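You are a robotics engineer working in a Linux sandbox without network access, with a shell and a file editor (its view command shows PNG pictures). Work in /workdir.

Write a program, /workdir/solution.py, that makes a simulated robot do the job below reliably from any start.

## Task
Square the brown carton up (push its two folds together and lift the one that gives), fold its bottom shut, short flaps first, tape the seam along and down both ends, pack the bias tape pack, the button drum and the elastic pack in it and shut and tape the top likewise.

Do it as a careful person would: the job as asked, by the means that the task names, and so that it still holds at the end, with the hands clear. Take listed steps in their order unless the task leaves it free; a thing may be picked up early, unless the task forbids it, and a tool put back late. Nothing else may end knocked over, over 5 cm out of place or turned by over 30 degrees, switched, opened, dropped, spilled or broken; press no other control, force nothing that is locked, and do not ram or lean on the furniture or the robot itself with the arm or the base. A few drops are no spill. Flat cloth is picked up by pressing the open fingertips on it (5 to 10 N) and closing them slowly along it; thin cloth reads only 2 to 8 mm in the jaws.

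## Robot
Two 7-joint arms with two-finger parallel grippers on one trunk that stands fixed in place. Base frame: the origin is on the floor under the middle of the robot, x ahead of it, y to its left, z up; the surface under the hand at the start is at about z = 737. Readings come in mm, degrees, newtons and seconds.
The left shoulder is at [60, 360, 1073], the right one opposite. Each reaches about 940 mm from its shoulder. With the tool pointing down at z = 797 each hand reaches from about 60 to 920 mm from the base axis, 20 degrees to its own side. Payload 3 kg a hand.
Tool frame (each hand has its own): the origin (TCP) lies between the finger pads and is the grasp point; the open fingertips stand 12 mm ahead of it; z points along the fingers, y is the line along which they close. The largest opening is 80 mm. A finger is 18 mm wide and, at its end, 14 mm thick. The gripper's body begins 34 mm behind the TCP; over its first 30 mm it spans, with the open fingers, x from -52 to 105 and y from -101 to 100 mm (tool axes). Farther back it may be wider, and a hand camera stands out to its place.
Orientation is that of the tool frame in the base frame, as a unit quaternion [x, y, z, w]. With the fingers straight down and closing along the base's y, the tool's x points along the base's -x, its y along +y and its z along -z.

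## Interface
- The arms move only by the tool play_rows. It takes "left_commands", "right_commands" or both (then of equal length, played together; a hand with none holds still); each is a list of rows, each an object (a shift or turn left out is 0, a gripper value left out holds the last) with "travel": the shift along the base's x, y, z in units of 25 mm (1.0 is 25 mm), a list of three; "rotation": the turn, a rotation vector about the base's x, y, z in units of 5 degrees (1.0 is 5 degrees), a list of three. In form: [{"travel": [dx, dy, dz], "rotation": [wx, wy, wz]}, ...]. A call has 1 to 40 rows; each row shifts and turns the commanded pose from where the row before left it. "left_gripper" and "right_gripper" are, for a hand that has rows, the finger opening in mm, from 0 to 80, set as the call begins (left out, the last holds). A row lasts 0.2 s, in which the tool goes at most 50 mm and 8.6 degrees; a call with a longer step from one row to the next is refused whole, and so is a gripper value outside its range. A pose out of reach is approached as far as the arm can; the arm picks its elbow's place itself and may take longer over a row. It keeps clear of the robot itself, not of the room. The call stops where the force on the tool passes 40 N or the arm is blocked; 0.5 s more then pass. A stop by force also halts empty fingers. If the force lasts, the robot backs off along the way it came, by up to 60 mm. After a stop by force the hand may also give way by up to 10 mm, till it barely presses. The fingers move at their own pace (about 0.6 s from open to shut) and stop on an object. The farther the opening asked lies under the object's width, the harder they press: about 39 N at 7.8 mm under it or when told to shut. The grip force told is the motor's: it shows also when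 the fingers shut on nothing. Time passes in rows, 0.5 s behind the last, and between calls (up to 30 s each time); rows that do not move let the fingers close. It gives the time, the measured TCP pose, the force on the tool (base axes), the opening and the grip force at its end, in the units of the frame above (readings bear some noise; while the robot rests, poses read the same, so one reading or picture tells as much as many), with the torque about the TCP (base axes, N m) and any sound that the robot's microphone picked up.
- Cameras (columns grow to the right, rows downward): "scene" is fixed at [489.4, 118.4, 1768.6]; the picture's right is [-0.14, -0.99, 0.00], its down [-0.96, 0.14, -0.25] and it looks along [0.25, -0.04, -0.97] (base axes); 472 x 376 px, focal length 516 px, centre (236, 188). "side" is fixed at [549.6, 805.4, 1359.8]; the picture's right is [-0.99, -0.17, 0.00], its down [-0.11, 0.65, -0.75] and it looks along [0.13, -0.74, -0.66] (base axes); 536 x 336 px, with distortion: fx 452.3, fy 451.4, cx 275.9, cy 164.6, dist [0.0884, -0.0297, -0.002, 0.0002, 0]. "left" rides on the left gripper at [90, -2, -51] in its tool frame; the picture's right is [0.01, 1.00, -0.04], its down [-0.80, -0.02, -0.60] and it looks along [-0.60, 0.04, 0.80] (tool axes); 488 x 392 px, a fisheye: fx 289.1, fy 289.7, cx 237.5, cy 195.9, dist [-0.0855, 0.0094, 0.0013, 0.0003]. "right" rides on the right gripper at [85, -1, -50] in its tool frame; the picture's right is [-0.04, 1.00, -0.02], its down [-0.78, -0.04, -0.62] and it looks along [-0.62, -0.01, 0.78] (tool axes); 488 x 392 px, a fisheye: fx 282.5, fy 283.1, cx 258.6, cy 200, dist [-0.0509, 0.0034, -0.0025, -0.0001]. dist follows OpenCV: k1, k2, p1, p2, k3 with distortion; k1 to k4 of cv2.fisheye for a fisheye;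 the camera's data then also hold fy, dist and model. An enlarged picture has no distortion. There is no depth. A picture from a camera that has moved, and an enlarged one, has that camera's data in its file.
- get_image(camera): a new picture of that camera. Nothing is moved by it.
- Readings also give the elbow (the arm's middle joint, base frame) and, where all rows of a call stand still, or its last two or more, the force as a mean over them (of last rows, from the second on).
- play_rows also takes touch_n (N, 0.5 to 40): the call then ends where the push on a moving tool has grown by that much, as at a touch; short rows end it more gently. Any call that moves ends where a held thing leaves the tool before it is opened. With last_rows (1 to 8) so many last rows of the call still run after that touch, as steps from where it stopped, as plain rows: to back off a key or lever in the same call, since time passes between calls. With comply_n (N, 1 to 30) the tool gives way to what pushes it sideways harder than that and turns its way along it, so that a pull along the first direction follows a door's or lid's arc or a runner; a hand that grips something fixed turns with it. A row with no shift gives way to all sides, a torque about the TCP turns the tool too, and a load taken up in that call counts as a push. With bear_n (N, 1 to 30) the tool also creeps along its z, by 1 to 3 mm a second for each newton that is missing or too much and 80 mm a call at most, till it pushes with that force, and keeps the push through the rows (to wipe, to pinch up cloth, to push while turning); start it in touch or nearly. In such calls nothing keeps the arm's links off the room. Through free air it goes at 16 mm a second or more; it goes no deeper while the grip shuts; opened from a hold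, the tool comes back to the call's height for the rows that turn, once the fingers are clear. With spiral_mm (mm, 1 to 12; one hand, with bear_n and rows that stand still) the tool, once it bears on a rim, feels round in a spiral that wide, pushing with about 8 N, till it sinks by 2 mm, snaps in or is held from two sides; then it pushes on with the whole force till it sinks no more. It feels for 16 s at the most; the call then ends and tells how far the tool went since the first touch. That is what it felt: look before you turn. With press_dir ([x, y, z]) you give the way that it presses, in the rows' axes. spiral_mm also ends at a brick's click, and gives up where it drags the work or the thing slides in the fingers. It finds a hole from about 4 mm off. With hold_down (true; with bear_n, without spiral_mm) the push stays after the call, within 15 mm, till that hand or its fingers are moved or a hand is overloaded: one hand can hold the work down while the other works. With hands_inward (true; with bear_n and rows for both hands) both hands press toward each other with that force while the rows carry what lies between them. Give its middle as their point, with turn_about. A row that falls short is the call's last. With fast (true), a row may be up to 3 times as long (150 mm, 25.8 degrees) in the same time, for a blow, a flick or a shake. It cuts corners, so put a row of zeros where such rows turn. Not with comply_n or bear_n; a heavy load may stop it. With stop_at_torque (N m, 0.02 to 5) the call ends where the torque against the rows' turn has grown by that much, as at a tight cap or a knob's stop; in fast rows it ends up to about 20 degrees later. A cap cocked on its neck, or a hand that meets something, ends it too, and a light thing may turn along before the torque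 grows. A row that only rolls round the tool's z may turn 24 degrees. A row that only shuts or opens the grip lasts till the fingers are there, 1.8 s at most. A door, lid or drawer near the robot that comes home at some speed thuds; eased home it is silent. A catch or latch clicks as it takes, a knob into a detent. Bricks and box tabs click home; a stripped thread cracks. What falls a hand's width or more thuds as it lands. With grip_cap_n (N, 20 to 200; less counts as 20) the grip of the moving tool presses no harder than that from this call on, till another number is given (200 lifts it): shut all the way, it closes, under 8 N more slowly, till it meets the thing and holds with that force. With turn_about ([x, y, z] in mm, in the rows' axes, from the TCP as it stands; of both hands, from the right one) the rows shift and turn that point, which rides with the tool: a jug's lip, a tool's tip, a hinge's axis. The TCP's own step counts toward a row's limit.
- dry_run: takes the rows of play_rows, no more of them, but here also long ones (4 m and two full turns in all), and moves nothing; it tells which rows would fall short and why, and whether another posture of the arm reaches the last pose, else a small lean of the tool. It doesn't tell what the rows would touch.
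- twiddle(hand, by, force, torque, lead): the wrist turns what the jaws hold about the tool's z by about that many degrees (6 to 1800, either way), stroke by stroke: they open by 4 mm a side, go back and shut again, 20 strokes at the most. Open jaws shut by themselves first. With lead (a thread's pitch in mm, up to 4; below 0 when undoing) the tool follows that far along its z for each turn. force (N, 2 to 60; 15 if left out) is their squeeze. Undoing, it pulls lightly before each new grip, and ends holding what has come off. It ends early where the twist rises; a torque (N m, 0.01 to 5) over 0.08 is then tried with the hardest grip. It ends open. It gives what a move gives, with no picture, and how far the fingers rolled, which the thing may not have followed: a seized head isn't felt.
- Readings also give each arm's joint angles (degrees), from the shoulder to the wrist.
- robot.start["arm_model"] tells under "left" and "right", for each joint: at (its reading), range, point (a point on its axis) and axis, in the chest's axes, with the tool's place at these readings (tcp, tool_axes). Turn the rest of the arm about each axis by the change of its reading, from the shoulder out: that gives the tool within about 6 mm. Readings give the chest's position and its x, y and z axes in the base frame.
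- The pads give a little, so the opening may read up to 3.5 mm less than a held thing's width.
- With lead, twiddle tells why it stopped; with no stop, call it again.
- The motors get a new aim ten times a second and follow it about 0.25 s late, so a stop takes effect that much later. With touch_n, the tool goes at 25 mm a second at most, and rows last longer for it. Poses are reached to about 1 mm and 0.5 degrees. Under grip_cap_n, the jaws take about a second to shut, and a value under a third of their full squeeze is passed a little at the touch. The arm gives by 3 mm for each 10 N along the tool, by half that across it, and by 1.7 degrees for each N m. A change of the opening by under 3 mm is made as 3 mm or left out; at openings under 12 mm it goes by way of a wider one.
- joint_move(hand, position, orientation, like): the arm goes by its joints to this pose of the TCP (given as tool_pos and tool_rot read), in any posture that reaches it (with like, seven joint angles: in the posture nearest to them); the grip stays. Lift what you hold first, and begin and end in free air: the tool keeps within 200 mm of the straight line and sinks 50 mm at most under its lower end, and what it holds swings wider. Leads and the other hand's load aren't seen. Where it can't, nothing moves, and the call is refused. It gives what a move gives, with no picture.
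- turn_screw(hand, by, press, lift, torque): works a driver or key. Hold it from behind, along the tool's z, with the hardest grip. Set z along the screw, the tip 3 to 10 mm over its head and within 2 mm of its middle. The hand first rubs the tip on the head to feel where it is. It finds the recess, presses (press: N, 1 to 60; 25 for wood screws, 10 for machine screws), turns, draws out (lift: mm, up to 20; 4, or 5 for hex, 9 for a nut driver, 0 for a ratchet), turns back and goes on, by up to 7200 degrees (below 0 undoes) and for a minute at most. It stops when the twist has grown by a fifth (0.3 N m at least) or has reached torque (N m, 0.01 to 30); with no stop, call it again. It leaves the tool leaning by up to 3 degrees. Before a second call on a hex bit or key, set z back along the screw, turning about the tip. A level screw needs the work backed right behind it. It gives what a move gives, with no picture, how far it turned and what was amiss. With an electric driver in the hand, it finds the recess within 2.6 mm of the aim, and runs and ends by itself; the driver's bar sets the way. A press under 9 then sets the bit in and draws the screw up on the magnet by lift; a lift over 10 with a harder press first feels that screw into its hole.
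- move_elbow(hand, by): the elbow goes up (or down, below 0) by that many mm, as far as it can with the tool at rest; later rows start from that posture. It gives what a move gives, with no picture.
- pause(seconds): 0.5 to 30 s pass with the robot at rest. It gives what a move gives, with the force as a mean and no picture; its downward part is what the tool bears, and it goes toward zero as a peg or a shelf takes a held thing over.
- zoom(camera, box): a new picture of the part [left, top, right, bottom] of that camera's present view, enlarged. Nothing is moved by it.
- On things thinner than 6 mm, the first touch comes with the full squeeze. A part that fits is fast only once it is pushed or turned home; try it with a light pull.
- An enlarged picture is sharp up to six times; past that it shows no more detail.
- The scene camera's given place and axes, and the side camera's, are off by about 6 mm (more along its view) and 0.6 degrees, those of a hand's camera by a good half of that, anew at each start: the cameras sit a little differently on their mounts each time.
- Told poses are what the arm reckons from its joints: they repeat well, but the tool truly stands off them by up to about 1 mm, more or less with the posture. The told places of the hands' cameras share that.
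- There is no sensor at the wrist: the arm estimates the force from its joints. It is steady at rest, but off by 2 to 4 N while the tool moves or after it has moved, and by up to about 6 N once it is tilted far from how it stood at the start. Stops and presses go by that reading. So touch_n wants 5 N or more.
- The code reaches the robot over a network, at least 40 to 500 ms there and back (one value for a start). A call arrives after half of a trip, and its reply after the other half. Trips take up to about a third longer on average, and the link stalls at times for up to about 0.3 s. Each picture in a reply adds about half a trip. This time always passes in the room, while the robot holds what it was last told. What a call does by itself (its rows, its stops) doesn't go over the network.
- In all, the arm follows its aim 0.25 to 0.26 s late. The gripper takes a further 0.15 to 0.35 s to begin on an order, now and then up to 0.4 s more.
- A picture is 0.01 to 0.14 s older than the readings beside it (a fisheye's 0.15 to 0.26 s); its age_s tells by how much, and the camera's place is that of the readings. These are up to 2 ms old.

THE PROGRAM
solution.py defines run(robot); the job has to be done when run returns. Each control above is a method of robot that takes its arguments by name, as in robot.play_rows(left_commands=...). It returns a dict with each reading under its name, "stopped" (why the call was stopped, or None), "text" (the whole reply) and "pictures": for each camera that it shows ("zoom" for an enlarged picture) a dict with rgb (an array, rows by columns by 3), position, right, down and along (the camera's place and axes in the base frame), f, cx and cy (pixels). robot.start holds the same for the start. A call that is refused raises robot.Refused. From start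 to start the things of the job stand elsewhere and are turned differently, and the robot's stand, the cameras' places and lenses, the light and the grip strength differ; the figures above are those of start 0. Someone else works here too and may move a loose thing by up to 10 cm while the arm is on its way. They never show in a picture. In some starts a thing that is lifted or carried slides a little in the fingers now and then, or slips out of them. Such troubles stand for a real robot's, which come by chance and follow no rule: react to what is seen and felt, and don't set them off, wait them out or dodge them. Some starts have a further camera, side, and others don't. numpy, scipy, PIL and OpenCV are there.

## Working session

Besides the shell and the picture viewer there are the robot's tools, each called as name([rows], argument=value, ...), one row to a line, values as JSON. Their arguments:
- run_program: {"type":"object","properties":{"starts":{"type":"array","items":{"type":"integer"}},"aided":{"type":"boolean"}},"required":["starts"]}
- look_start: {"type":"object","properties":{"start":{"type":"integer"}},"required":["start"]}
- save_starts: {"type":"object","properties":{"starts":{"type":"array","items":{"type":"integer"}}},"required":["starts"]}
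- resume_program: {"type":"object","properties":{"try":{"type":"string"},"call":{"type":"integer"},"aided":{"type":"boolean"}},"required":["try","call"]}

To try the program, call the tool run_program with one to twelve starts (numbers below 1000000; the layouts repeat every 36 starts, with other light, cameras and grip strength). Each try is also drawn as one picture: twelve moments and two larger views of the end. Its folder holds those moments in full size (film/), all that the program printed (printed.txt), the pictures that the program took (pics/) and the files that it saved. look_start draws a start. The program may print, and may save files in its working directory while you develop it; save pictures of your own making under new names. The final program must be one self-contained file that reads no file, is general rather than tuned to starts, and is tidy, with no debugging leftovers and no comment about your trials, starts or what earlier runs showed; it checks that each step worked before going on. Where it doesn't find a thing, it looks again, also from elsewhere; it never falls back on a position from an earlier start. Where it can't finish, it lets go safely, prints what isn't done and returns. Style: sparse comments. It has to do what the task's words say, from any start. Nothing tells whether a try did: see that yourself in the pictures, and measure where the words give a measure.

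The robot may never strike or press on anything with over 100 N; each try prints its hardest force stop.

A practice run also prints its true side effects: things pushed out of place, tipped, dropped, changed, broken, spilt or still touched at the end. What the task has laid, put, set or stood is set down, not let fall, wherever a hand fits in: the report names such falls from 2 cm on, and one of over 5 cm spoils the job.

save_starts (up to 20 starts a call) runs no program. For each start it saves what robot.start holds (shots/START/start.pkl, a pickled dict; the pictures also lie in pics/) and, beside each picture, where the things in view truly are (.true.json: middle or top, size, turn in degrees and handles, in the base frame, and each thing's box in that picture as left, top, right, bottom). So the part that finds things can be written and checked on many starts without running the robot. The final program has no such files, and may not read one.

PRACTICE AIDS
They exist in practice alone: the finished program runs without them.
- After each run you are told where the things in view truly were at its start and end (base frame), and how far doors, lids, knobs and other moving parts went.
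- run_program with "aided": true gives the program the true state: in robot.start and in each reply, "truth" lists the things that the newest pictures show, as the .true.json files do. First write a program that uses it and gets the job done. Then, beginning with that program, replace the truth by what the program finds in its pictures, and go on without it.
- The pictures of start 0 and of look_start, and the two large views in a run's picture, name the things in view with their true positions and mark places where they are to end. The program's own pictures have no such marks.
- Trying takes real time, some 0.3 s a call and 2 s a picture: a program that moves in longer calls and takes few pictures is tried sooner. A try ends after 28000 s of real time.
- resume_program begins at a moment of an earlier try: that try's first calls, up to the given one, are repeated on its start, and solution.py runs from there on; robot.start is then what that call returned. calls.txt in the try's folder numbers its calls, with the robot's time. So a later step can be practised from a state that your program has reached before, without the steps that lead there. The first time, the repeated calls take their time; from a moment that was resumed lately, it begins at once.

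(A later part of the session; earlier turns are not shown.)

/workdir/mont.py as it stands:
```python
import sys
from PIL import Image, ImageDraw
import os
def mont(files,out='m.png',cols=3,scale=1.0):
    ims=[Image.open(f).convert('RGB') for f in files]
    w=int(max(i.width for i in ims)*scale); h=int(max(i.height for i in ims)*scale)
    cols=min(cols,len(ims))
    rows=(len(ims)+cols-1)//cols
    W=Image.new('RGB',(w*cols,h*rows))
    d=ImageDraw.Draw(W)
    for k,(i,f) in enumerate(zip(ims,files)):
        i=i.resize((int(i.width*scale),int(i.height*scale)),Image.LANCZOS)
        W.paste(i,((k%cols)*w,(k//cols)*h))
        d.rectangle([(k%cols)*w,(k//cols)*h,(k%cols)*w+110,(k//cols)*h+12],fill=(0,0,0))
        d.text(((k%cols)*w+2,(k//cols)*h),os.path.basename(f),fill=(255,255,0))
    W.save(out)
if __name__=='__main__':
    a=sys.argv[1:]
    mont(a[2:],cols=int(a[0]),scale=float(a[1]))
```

View /workdir/m.png

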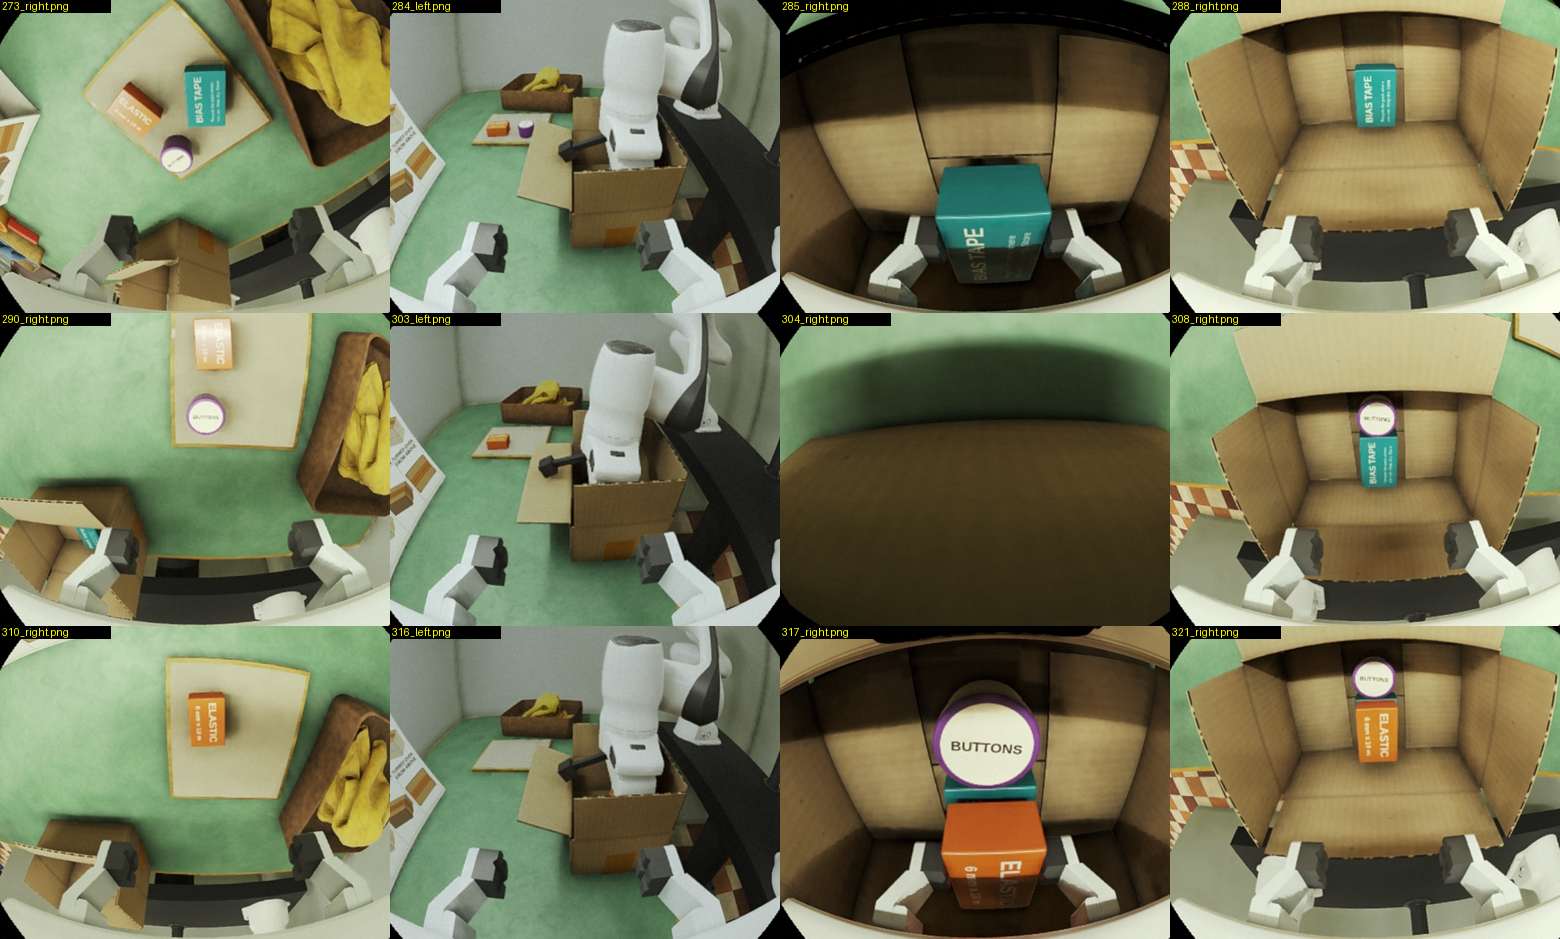

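```bash
cd /workdir && ls && cat lib.py && cat mk.sh last.sh
```

```text
__pycache__
exp
k2.py
k3.py
k4.py
k5.py
k6.py
k7.py
kin.py
last.sh
lib.py
m.png
mk.sh
mont.py
pics
rect.py
runs
shots
solution.py
start0
t1.py
import numpy as np, cv2, json
from scipy.spatial.transform import Rotation as Rot
np.set_printoptions(precision=1,suppress=True,linewidth=200)
HANDS=('left','right')
X,Y,Z=np.eye(3)
def V(*a): return np.array(a,float)
def unit(v): v=np.asarray(v,float); return v/np.linalg.norm(v)
def rot(axis,deg): return Rot.from_rotvec(unit(axis)*np.radians(deg)).as_matrix()
DOWN=np.diag([-1.,1,-1])
def down(yaw): return rot(Z,yaw)@DOWN
def rv(R): return np.degrees(Rot.from_matrix(R).as_rotvec())
def frame(z,y):
    z=unit(z); y=unit(np.asarray(y,float)-z*np.dot(y,z)); return np.column_stack([np.cross(y,z),y,z])
class Bot:
    def __init__(s,robot):
        s.r=robot; s.last=robot.start; s.T={}; s.cmd={}
        if 'left_tool_pos' not in s.last: s.last=robot.pause(seconds=0.5)
        s.take(s.last); s.sync()
    def take(s,r):
        if 'left_tool_pos' in r:
            s.last=r; builtins.print('%.1f'%r['time_s'],*[str(x) for h in HANDS for x in (s.pos(h).round(),s.q(h).round())],file=_ql,flush=True)
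        s.fresh=set()
        for t in r.get('truth') or []: s.T[t['name']]=t; s.fresh.add(t['name'])
        return r
    def sync(s,hands=HANDS):
        for h in hands: s.cmd[h]=(s.pos(h),s.R(h))
    def pos(s,h): return np.array(s.last[h+'_tool_pos'],float)
    def R(s,h): return Rot.from_quat(s.last[h+'_tool_rot']).as_matrix()
    def F(s,h): return np.array(s.last[h+'_wrist_force'],float)
    def M(s,h): return np.array(s.last[h+'_ft_torque'],float)
    def q(s,h): return np.array(s.last[h+'_joint angles'],float)
    def w(s,h): return s.last[h+'_grip_width']
    def go(s,left=None,right=None,step=40,turn=8,lg=None,rg=None,still=0,**kw):
        paths={}
        for h,p in (('left',left),('right',right)):
            if p is None:
                if (lg if h=='left' else rg) is not None: p=[s.cmd[h]]
                else: continue
            if isinstance(p,tuple): p=[p]
            paths[h]=list(p)
        n=max(len(p) for p in paths.values())
        rows={h:[] for h in paths}; cur={h:s.cmd[h] for h in paths}
        for i in range(n):
            d={}
            for h,p in paths.items():
                P,R=p[min(i,len(p)-1)]
                P=cur[h][0] if P is None else np.asarray(P,float); R=cur[h][1] if R is None else R
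                d[h]=(P-cur[h][0],rv(R@cur[h][1].T)); cur[h]=(P,R)
            k=max(1,int(np.ceil(max(max(np.linalg.norm(a)/step,np.linalg.norm(b)/turn) for a,b in d.values())-1e-6)))
            for h,(a,b) in d.items():
                rows[h]+=[{'travel':(a/k/25).tolist(),'rotation':(b/k/5).tolist()}]*k
        for h in rows: rows[h]+=[{'travel':[0,0,0]}]*still
        N=len(next(iter(rows.values())))
        for i in range(0,N,40):
            a={h+'_commands':rows[h][i:i+40] for h in rows}
            if i==0:
                if lg is not None: a['left_gripper']=lg
                if rg is not None: a['right_gripper']=rg
            r=s.take(s.r.play_rows(**a,**kw))
            extra=[l for l in r['text'].split('\n') if not l.startswith(('left_','right_','time_s','chest','left joints','right joints','stops so far'))]
            if extra: print('   >>',' | '.join(extra))
            if 'out of reach' in r['text'] and not r['stopped']:
                s.sync(paths); print('q',s.q('left'),s.q('right')); raise RuntimeError('reach')
            if r['stopped']:
                s.sync(paths); return r['stopped']
        s.cmd.update(cur)
        return None
    def mv(s,h,P=None,R=None,g=None,**kw):
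        k={h:P if isinstance(P,list) else (P,R)}
        if g is not None: k[h[0]+'g']=g
        return s.go(**k,**kw)
    def by(s,h,d,**kw): return s.mv(h,s.cmd[h][0]+np.asarray(d,float),**kw)
    def jm(s,h,P,R,like=None):
        k={} if like is None else {'like':[float(x) for x in like]}
        r=s.take(s.r.joint_move(hand=h,position=[float(x) for x in P],orientation=Rot.from_matrix(R).as_quat().tolist(),**k)); s.sync([h]); return r['stopped']
    def pause(s,t): s.take(s.r.pause(seconds=t))
    def pic(s,c): return s.take(s.r.get_image(camera=c))['pictures'][c]
    def zoom(s,c,box): return s.take(s.r.zoom(camera=c,box=[int(x) for x in box]))['pictures']['zoom']
    def ang(s,n):
        n='brown carton '+n
        return s.T[n]['now'] if n in s.fresh else None
    def wall(s):
        for n in ('left wall','right wall'):
            if s.ang(n) is not None: return s.ang(n)
        if s.ang('back wall') is not None: return 180-s.ang('back wall')
    def st(s,tag=''):
        f=lambda a:'?' if a is None else '%.0f'%a
        g=lambda v,p='%.0f':','.join(p%x for x in v)
        o='W%s B[%s] T[%s]'%(f(s.wall()),*[' '.join(f(s.ang('%s %s flap'%(a,e))) for a in ('left','right','front','back')) for e in ('bottom','top')])
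        c=s.T.get('brown carton') if 'brown carton' in s.fresh else None; i=s.T.get('brown carton inside')
        print('%s t%.0f L %s F %s R %s F %s'%(tag,s.last['time_s'],g(s.pos('left')),g(s.F('left'),'%.1f'),g(s.pos('right')),g(s.F('right'),'%.1f')),o,('c %s y%d t%d'%(g(c['centre']),c['yaw'],c['tilt'])) if c else ('in %s y%d'%(g(i['top']),i['yaw']) if i else ''))
def project(cam,P):
    d=np.asarray(P,float)-cam['position']; x,y,z=d@V(*cam['right']),d@V(*cam['down']),d@V(*cam['along'])
    return np.stack([cam['cx']+cam['f']*x/z,cam['cy']+cam['f']*y/z],-1)
CAM0={'scene':{"position": [489.4, 118.4, 1768.6], "right": [-0.141, -0.99, 0.0], "down": [-0.958, 0.1365, -0.2522], "along": [0.2496, -0.0356, -0.9677], "f": 516.5, "cx": 236.0, "cy": 188.0,'w':472,'h':376},
'side':{"position": [549.6, 805.4, 1359.8], "right": [-0.9851, -0.172, 0.0], "down": [-0.1132, 0.6484, -0.7529], "along": [0.1295, -0.7416, -0.6582], "f": 452.3, "cx": 275.9, "cy": 164.6,'w':536,'h':336}}
def zat(b,c,P,r=200):
    cam=CAM0[c]; u,v=project(cam,P); k=r*cam['f']/np.linalg.norm(V(*P)-cam['position'])
    return b.zoom(c,[max(0,u-k),max(0,v-k),min(cam['w'],u+k),min(cam['h'],v+k)])
import builtins, time
_log=open('log.txt','w'); _ql=open('q.txt','w')
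def print(*a):
    builtins.print(*a,file=_log,flush=True)
HC={'left':(V(90,-2,-51),unit([0.01,1,-0.04]),unit([-0.8,-0.02,-0.6]),unit([-0.6,0.04,0.8]),289.1,237.5,195.9),'right':(V(85,-1,-50),unit([-0.04,1,-0.02]),unit([-0.78,-0.04,-0.62]),unit([-0.62,-0.01,0.78]),282.5,258.6,200)}
def hzoom(b,h,P,r):
    p,ri,do,al,f,cx,cy=HC[h]; d=b.R(h).T@(np.asarray(P,float)-b.pos(h))-p
    x,y,z=d@ri,d@do,d@al; th=np.arctan2(np.hypot(x,y),z); k=f*th*(1-.07*th*th)/max(np.hypot(x,y),1e-6)
    u,v=cx+k*x,cy+k*y; k=f*np.arctan(r/np.linalg.norm(d))
    try: return b.zoom(h,[max(0,u-k),max(0,v-k),min(488,u+k),min(392,v+k)])
    except Exception as e: print('zoom fail',e)
def campose(h,eye,target,up):
    p,ri,do,al=HC[h][:4]
    A=frame(al,do); B=frame(np.asarray(target,float)-eye,up); R=B@A.T
    return np.asarray(eye,float)-R@p,R
def blind(b):
    pass
def gunR(phi,gz=Y):
    gz=unit(gz); f=np.cross(Z,gz); p=np.radians(phi)
    gx=f*np.cos(p)-Z*np.sin(p); gy=np.cross(gz,gx)
    return np.column_stack([-gx,gy,-gz])
ROLLER=V(-183,-32.5,4)
def gunpose(P,phi,gz=Y):
    R=gunR(phi,gz); return (np.asarray(P,float)-R@ROLLER,R)
def zx(z,x):
    z=unit(z); x=unit(np.asarray(x,float)-z*np.dot(x,z)); return np.column_stack([x,np.cross(z,x),z])
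def cs(d): return np.cos(np.radians(d))
def sn(d): return np.sin(np.radians(d))
def boxc(b):
    l,r=(V(*b.T['brown carton %s wall'%n]['centre']) for n in ('left','right'))
    return (l+r)/2,unit(r-l)
def finger_pts(w=0):
    return np.array([[sx*9,sy*(w/2+y),z] for sx in (-1,1) for sy in (-1,1) for y,z in ((13.5,12),)])
def touch_at(P,n,R,w=0):
    pts=finger_pts(w)@R.T; d=pts@n; k=np.exp(-(d-d.min())/1.); q=k@pts/k.sum()
    return P-q+n*(q@n-d.min())

AM={'left': {'at': [2.69, -12.72, 4.46, 138.64, 1.22, 53.98, 6.29], 'range': [[-164.0, 164.0], [-99.0, 99.0], [-164.0, 164.0], [6.0, 174.0], [-164.0, 164.0], [-33.0, 179.0], [-209.0, 119.0]], 'point': [[60.0, 360.0, 0.0], [60.0, 360.0, 0.0], [-9.5, 363.3, 308.2], [70.3, 353.1, 326.4], [427.2, 311.8, 167.7], [427.2, 311.8, 167.7], [514.8, 302.0, 60.8]], 'axis': [[0.0, 0.0, -1.0], [0.0469, 0.9989, 0.0], [0.22, -0.0103, -0.9755], [0.1225, 0.9923, 0.0171], [-0.8046, 0.0892, 0.5871], [0.1101, 0.9939, -0.0002], [-0.0012, 0.0003, 1.0]], 'slides': [False, False, False, False, False, False, False], 'tcp': [514.9, 302.0, -39.2], 'tool_axes': [[-1.0, 0.0006, -0.0012], [0.0006, 1.0, -0.0003], [0.0012, -0.0003, -1.0]]}, 'right': {'at': [18.96, -7.65, 5.73, 126.81, 0.86, 60.84, 24.19], 'range': [[-164.0, 164.0], [-99.0, 99.0], [-164.0, 164.0], [6.0, 174.0], [-164.0, 164.0], [-33.0, 179.0], [-209.0, 119.0]], 'point': [[60.0, -360.0, 0.0], [60.0, -360.0, 0.0], [20.2, -373.7, 313.2], [94.5, -339.4, 324.1], [436.4, -184.3, 208.8], [436.4, -184.3, 208.8], [516.6, -148.3, 101.8]], 'axis': [[0.0, 0.0, 1.0], [-0.3249, 0.9457, 0.0], [-0.1259, -0.0432, 0.9911], [-0.4168, 0.9089, -0.0133], [0.7962, 0.358, -0.4878], [-0.4102, 0.912, -0.0002], [-0.0004, -0.0004, -1.0]], 'slides': [False, False, False, False, False, False, False], 'tcp': [516.6, -148.3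, 1.8], 'tool_axes': [[-1.0, -0.0004, 0.0004], [-0.0004, 1.0, -0.0004], [-0.0004, -0.0004, -1.0]]}}
def fk(h,q):
    m=AM[h]; R=np.eye(3); t=V(0,0,1073); ax=[];pt=[]
    for i in range(7):
        a=unit(m['axis'][i]); p=V(*m['point'][i]); ax.append(R@a); pt.append(R@p+t)
        Q=rot(a,q[i]-m['at'][i]); t=t+R@(p-Q@p); R=R@Q
    return R@V(*m['tcp'])+t,R@np.array(m['tool_axes']).T,np.array(ax),np.array(pt)
def ik(h,P,R,q=None,it=80):
    q=V(10,20,0,110,0,60,-30) if q is None else np.array(q,float); lo,hi=np.array(AM[h]['range']).T
    for _ in range(it):
        p,r,ax,pt=fk(h,q); e=np.r_[(P-p)/300,np.radians(rv(R@r.T))]
        J=np.vstack([np.cross(ax,p-pt).T/300,ax.T]); Ji=J.T@np.linalg.inv(J@J.T+1e-4*np.eye(6))
        g=np.radians(np.maximum(0,lo+20-q)-np.maximum(0,q-hi+20))*.2; g[2]-=np.radians(q[2])*.3
        d=np.degrees(Ji@e+(np.eye(7)-Ji@J)@g); d*=min(1,15/max(abs(d).max(),1e-9)); q=np.clip(q+d,lo,hi)
    return q
def jmv(b,h,P,R,q7=-30): 
    q=ik(h,P,R,V(10,20,0,110,0,60,q7)); r=b.jm(h,P,R,like=q); print('jm',q,b.q(h),r); return r
def tip_at(P,n,R,w,side):
    s=np.sign(R[:,1]@side); pts=np.array([[sx*9,s*(w/2+y),12] for sx in (-1,1) for y in (0,13.5)])@R.T
    d=pts@n; k=np.exp(-(d-d.min())/1.); q=k@pts/k.sum()
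    return P-q+n*(q@n-d.min())
#!/bin/bash
cat lib.py "$@" > solution.py; python3 -m py_compile solution.py; date
#!/bin/bash
d=${D:-$(ls -d runs/* | tail -1)}; echo $d; date
cat $d/log.txt 2>/dev/null | sed 's/; the commanded pose now lies.*//; s/the force on the tool changed by as much as was asked/touch/; s/(the readings are from after.*//' | cut -c1-${W:-230} | tail -${N:-80}
tail -1 $d/calls.txt
rm -f m.png
f=$(ls $d/pics/*.png 2>/dev/null | grep -v /000_ | tail -${P:-12})
[ -n "$f" ] && python3 mont.py ${1:-4} ${2:-0.9} $f
```

```bash
cd /workdir && for n in 8 9 11 12 17; do echo "#### e$n"; cat exp/e$n.py; done
```

```text
#### e8
def zx(z,x):
    z=unit(z); x=unit(np.asarray(x,float)-z*np.dot(x,z)); return np.column_stack([x,np.cross(z,x),z])
def run(robot):
    b=Bot(robot); b.pic('side')
    ux=-Y; uy=X; c=V(536,172,737); RL=down(-90); RR=down(90)
    b.st('0')
    piv=c+ux*110+Z*2
    def rad(th): return ux*np.cos(np.radians(th))+Z*np.sin(np.radians(th))
    def vee(th,d,g=None):
        g=np.interp(th,[20,90,140],[20,55,80]); 
        return (piv+rad(th)*(152+d)+rad(g)*6,zx(-rad(g),-X))
    b.mv('left',c-ux*124+Z*16,rot(X,-32)@RL)
    b.mv('right',V(536,-140,900),g=12)
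    b.mv('right',vee(25,50)[0]+Z*80,vee(60,0)[1])
    b.mv('right',vee(25,25)[0],vee(60,0)[1]); b.st('near')
    b.mv('right',vee(27,-5)[0]+Z*2,vee(60,0)[1],step=6); b.st('on')
    for th,d in ((40,-6),(55,-6),(70,-7),(82,-9)):
        b.mv('right',vee(th,d)[0],vee(max(th,60),0)[1],step=10); b.st('th%d'%th)
    b.pic('right')
    b.mv('left',c-ux*150+Z*30,step=20); b.st('left out')
    b.mv('left',c-ux*180+Z*230,step=40); b.pic('side')
    for th in (90,100,110,120,130,140,130,120,110,100,90,80):
        b.mv('right',*vee(th,np.interp(th,[90,115,140],[-9,-3,-2]) if b.wall()<th else 0),step=10); b.st('th%d'%th)
    b.by('right',Z*40+ux*20); b.st('rel'); b.pause(10); b.st('10s'); b.pic('side')
#### e9
def run(robot):
    b=Bot(robot); b.pic('side'); b.st('0')
    b.mv('right',[(V(536,140,890),None),(V(536,100,925),None),(V(536,40,940),None)],step=15) and b.mv('right',V(536,40,960),step=15); b.st('off')
    b.go(left=(V(500,450,1000),down(60)),right=(V(500,-200,1000),down(-60)),lg=40,rg=40); b.pic('scene'); b.st('away')
    b.pic('side'); b.st('away')
    c,ux=boxc(b); print(c,ux)
    def two(c,gap,roll,ux=ux):
        x=rot(-ux,roll)@Z
        return (c-ux*(124+gap),zx(ux,x)),(c+ux*(124+gap),zx(-ux,x))
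    def go2(*ps,**k): return b.go(left=[p[0] for p in ps],right=[p[1] for p in ps],**k)
    go2(two(c+Z*100,50,0)); go2(two(c,15,0),step=20); b.st('near')
    go2(two(c,2,0),step=5); b.st('2')
    go2(two(c,-3,0),step=3); b.st('-3')
    c2=V(500,120,737+127)
    go2(two(c+Z*80,-3,0),two(c2+Z*40,-3,90,-Y),step=15); b.st('up'); b.pic('side')
    go2(two(c2,-3,90,-Y),step=8); b.st('down')
    go2(two(c2,30,90,-Y),step=8) and go2(two(c2,30,90,-Y),step=8); b.st('rel')
    go2(two(c2+Z*150,150,0,-Y)); b.pic('side'); b.st('away'); zat(b,'scene',c2,200); b.st('away')
    for t in b.T.values():
        if 'brown' in t['name']: print({k:v for k,v in t.items() if k in('name','centre','axis','pivot','now')})
#### e11
def run(robot):
    b=Bot(robot); c=V(501,121,910); u=-Y; v=X
    def B(a,bb,w): return c+u*a+v*bb+Z*w
    RL=zx(u,Z); RR=zx(-Z,-v)
    def short(s,a,r,R,off=0):
        inn=-s*u; d=Z*cs(a)+inn*sn(a); n=-inn*cs(a)+Z*sn(a)
        return touch_at(B(s*112,-38,0)+d*r+n*(2+off),n,R),R
    def long(s,a,r,R,at,off=0,w=0):
        inn=-s*v; d=Z*cs(a)+inn*sn(a); n=-inn*cs(a)+Z*sn(a)
        return touch_at(B(at,s*77,4)+d*r+n*(2+off),n,R,w),R
    b.go(left=short(-1,0,110,RL,60),right=short(1,0,110,RR,60),lg=0,rg=0)
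    b.go(left=short(-1,0,62,RL,8),right=short(1,0,56,RR,12),step=20); b.pic('side'); b.st('near')
    for a in (15,30,45,60,75,90):
        b.go(left=short(-1,a,min(56,40/sn(a)),RL),right=short(1,a,56,RR),step=8); b.st(a)
    b.go(left=short(-1,90,31,RL,-4),right=(B(45,-38,18),RR),step=8); b.st('press')
    b.mv('right',B(45,-38,20),g=80,still=4); b.st('open')
    b.mv('right',[(B(0,-38,22),RR),(B(0,-38,12),RR)],step=8); b.st('both'); b.pic('side'); b.pic('left')
    b.mv('left',[(B(-95,-38,25),RL),(B(-170,-38,40),RL)],step=15); b.st('left off')
    RF=zx(-Z*cs(65)-v*sn(65),Z)
    b.mv('left',[(B(-230,60,110),zx(-Z,-v)),(B(-200,170,100),RF),long(1,0,66,RF,-40,60)])
    b.mv('left',*long(1,0,66,RF,-40,8),step=15); b.st('far'); b.pic('side'); b.pic('left')
    for a in (15,30,45,60,75,90):
        b.mv('left',*long(1,a,np.interp(a,[0,90],[64,48]),RF,-40),step=8); b.st(a)
    b.by('left',-4*Z,step=4); b.st('press'); b.pic('side'); b.pic('left')
    b.mv('right',B(0,-30,125),step=20); b.st('right up')
    RH=zx(-Z*cs(25)-u*sn(25),u)
    b.mv('right',[(B(80,-130,125),RH),long(-1,0,58,RH,75,12,20)],g=20); b.st('near')
    for a in (15,30,45,60,75,87):
        b.mv('right',*long(-1,a,58,RH,75,0,20),step=8); b.st(a)
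    P=touch_at(B(75,0,6),Z,RH)
    b.mv('right',[(P+4*Z,RH),(P-6*Z,RH)],step=8); b.st('hold')
    b.by('left',Z*30+v*30,step=15); b.by('left',Z*100+v*30-u*150); b.st('free'); b.pic('side'); b.pic('right'); zat(b,'scene',c,160); b.st('free')
    print(b.T['red tape gun'])
#### e12
def run(robot):
    b=Bot(robot); c=V(501,125,910); u=-Y; v=X
    def B(a,bb,w): return c+u*a+v*bb+Z*w
    def long(s,a,r,R,at,off=0,w=0):
        inn=-s*v; d=Z*cs(a)+inn*sn(a); n=-inn*cs(a)+Z*sn(a)
        return touch_at(B(at,s*77,4)+d*r+n*(2+off),n,R,w),R
    def edge(a,at=-93,r=60,off=0):
        d=Z*cs(a)-v*sn(a); return B(at,77,4)+d*r+(v*cs(a)+Z*sn(a))*off,zx(u,d)
    b.mv('left',B(-300,0,130)); jmv(b,'left',B(-260,77,130),edge(0)[1])
    b.mv('left',*edge(0,-150),g=40); b.pic('left'); b.mv('left',*edge(0),step=15); b.mv('left',g=0,still=4); b.st('grip'); print(b.w('left'))
    for a in (15,30,45,55,65):
        b.mv('left',*edge(a),turn=6); b.st(a)
    b.pic('side'); b.pic('left')
    b.mv('right',B(0,-38,125),step=20); b.st('right up')
    RH=zx(-Z*cs(25)-u*sn(25),u)
    c=V(458,240,910)
    b.mv('left',*edge(65),step=12); b.st('moved'); b.pic('side'); b.pic('scene'); b.st('moved')
    b.mv('right',[(B(60,-130,125),RH),long(-1,0,58,RH,30,12,20)],g=20); b.st('near')
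    for a in (15,30,45,60,75,90):
        b.mv('right',*long(-1,a,58,RH,30,0,20),step=8); b.st(a)
    b.by('right',-4*Z,step=4); b.st('press'); b.pic('side')
    b.mv('left',[edge(50),edge(35)]); b.mv('left',g=20,still=4); b.mv('left',*edge(35,-140),step=15); b.st('rel'); b.pic('side'); b.pic('left')
#### e17
def run(robot):
    b=Bot(robot); c=V(501,125,910); u=-Y; v=X
    def B(a,bb,w): return c+u*a+v*bb+Z*w
    def edge(a,at=-93,r=60,off=0):
        d=Z*cs(a)-v*sn(a); return B(at,77,4)+d*r+(v*cs(a)+Z*sn(a))*off,zx(u,d)
    b.mv('right',B(45,-77,115),zx(-Z,u),g=40); b.mv('right',B(45,-77,66),step=15); b.mv('right',g=0,still=4); b.st('grip'); print(b.w('right'))
    b.mv('left',[edge(50),edge(35)]); b.mv('left',g=24,still=4); b.mv('left',*edge(35,-150),step=15); b.st('rel'); b.pic('left')
    b.mv('left',V(560,380,1000),zx(-Y*sn(75)-Z*cs(75),Z))
    c0=c; c1=V(565,110,910); path=[]
    for t in np.linspace(0,1,8)[1:]:
        c=c0+(c1-c0)*t; v=rot(Z,100*t)@X; u=np.cross(v,Z); path.append((B(45,-77,66),zx(-Z,u)))
    b.mv('right',path,turn=6); b.pic('side'); b.pic('left'); b.st('yawed')
    RB=zx(-v*sn(75)-Z*cs(75),Z)
    def back(a,r,off=0):
        d=Z*cs(a)-v*sn(a); n=v*cs(a)+Z*sn(a); return touch_at(B(0,77,4)+d*r+n*(2+off),n,RB),RB
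    b.mv('left',*back(30,42,25),g=80); b.mv('left',[back(30,42),back(50,40),back(68,36)],step=8); b.st('back')
    b.mv('right',g=54,still=4); b.st('open')
    RH=zx(-Z,u)
    def hold(vv,w,at=45): return B(at,vv,w+12),RH
    def near(a,r=58): return hold(-77+r*sn(a)-2*cs(a)+27,4+r*cs(a)+2*sn(a))
    for a in (0,15,30,45,62):
        b.mv('right',*near(a),step=8); b.st(a)
    b.pic('side'); b.pic('right')
    b.mv('right',*hold(0,20),step=5); b.st(20)
    b.by('left',v*60+Z*5,step=15); b.st('left off')
    b.mv('right',*hold(0,-3),step=5); b.st('shut'); b.pic('right'); b.pic('left')
    R=down(12); P=V(816,498,737+33)+rot(Z,12)@V(-42,-18,0)
    b.mv('left',[(B(0,220,60),RB),(P+Z*120,R)],g=50); b.mv('left',P,step=20); b.mv('left',g=0,still=5); print(b.w('left'))
    b.mv('left',P+Z*150,step=25); b.mv('left',V(600,420,1100),down(10),step=25); print(b.q('left'))
    b.pic('side'); b.st('ready'); print(b.q('left'),b.q('right'))
    for t in b.T.values():
        if 'wall' in t['name']: print(t)
```

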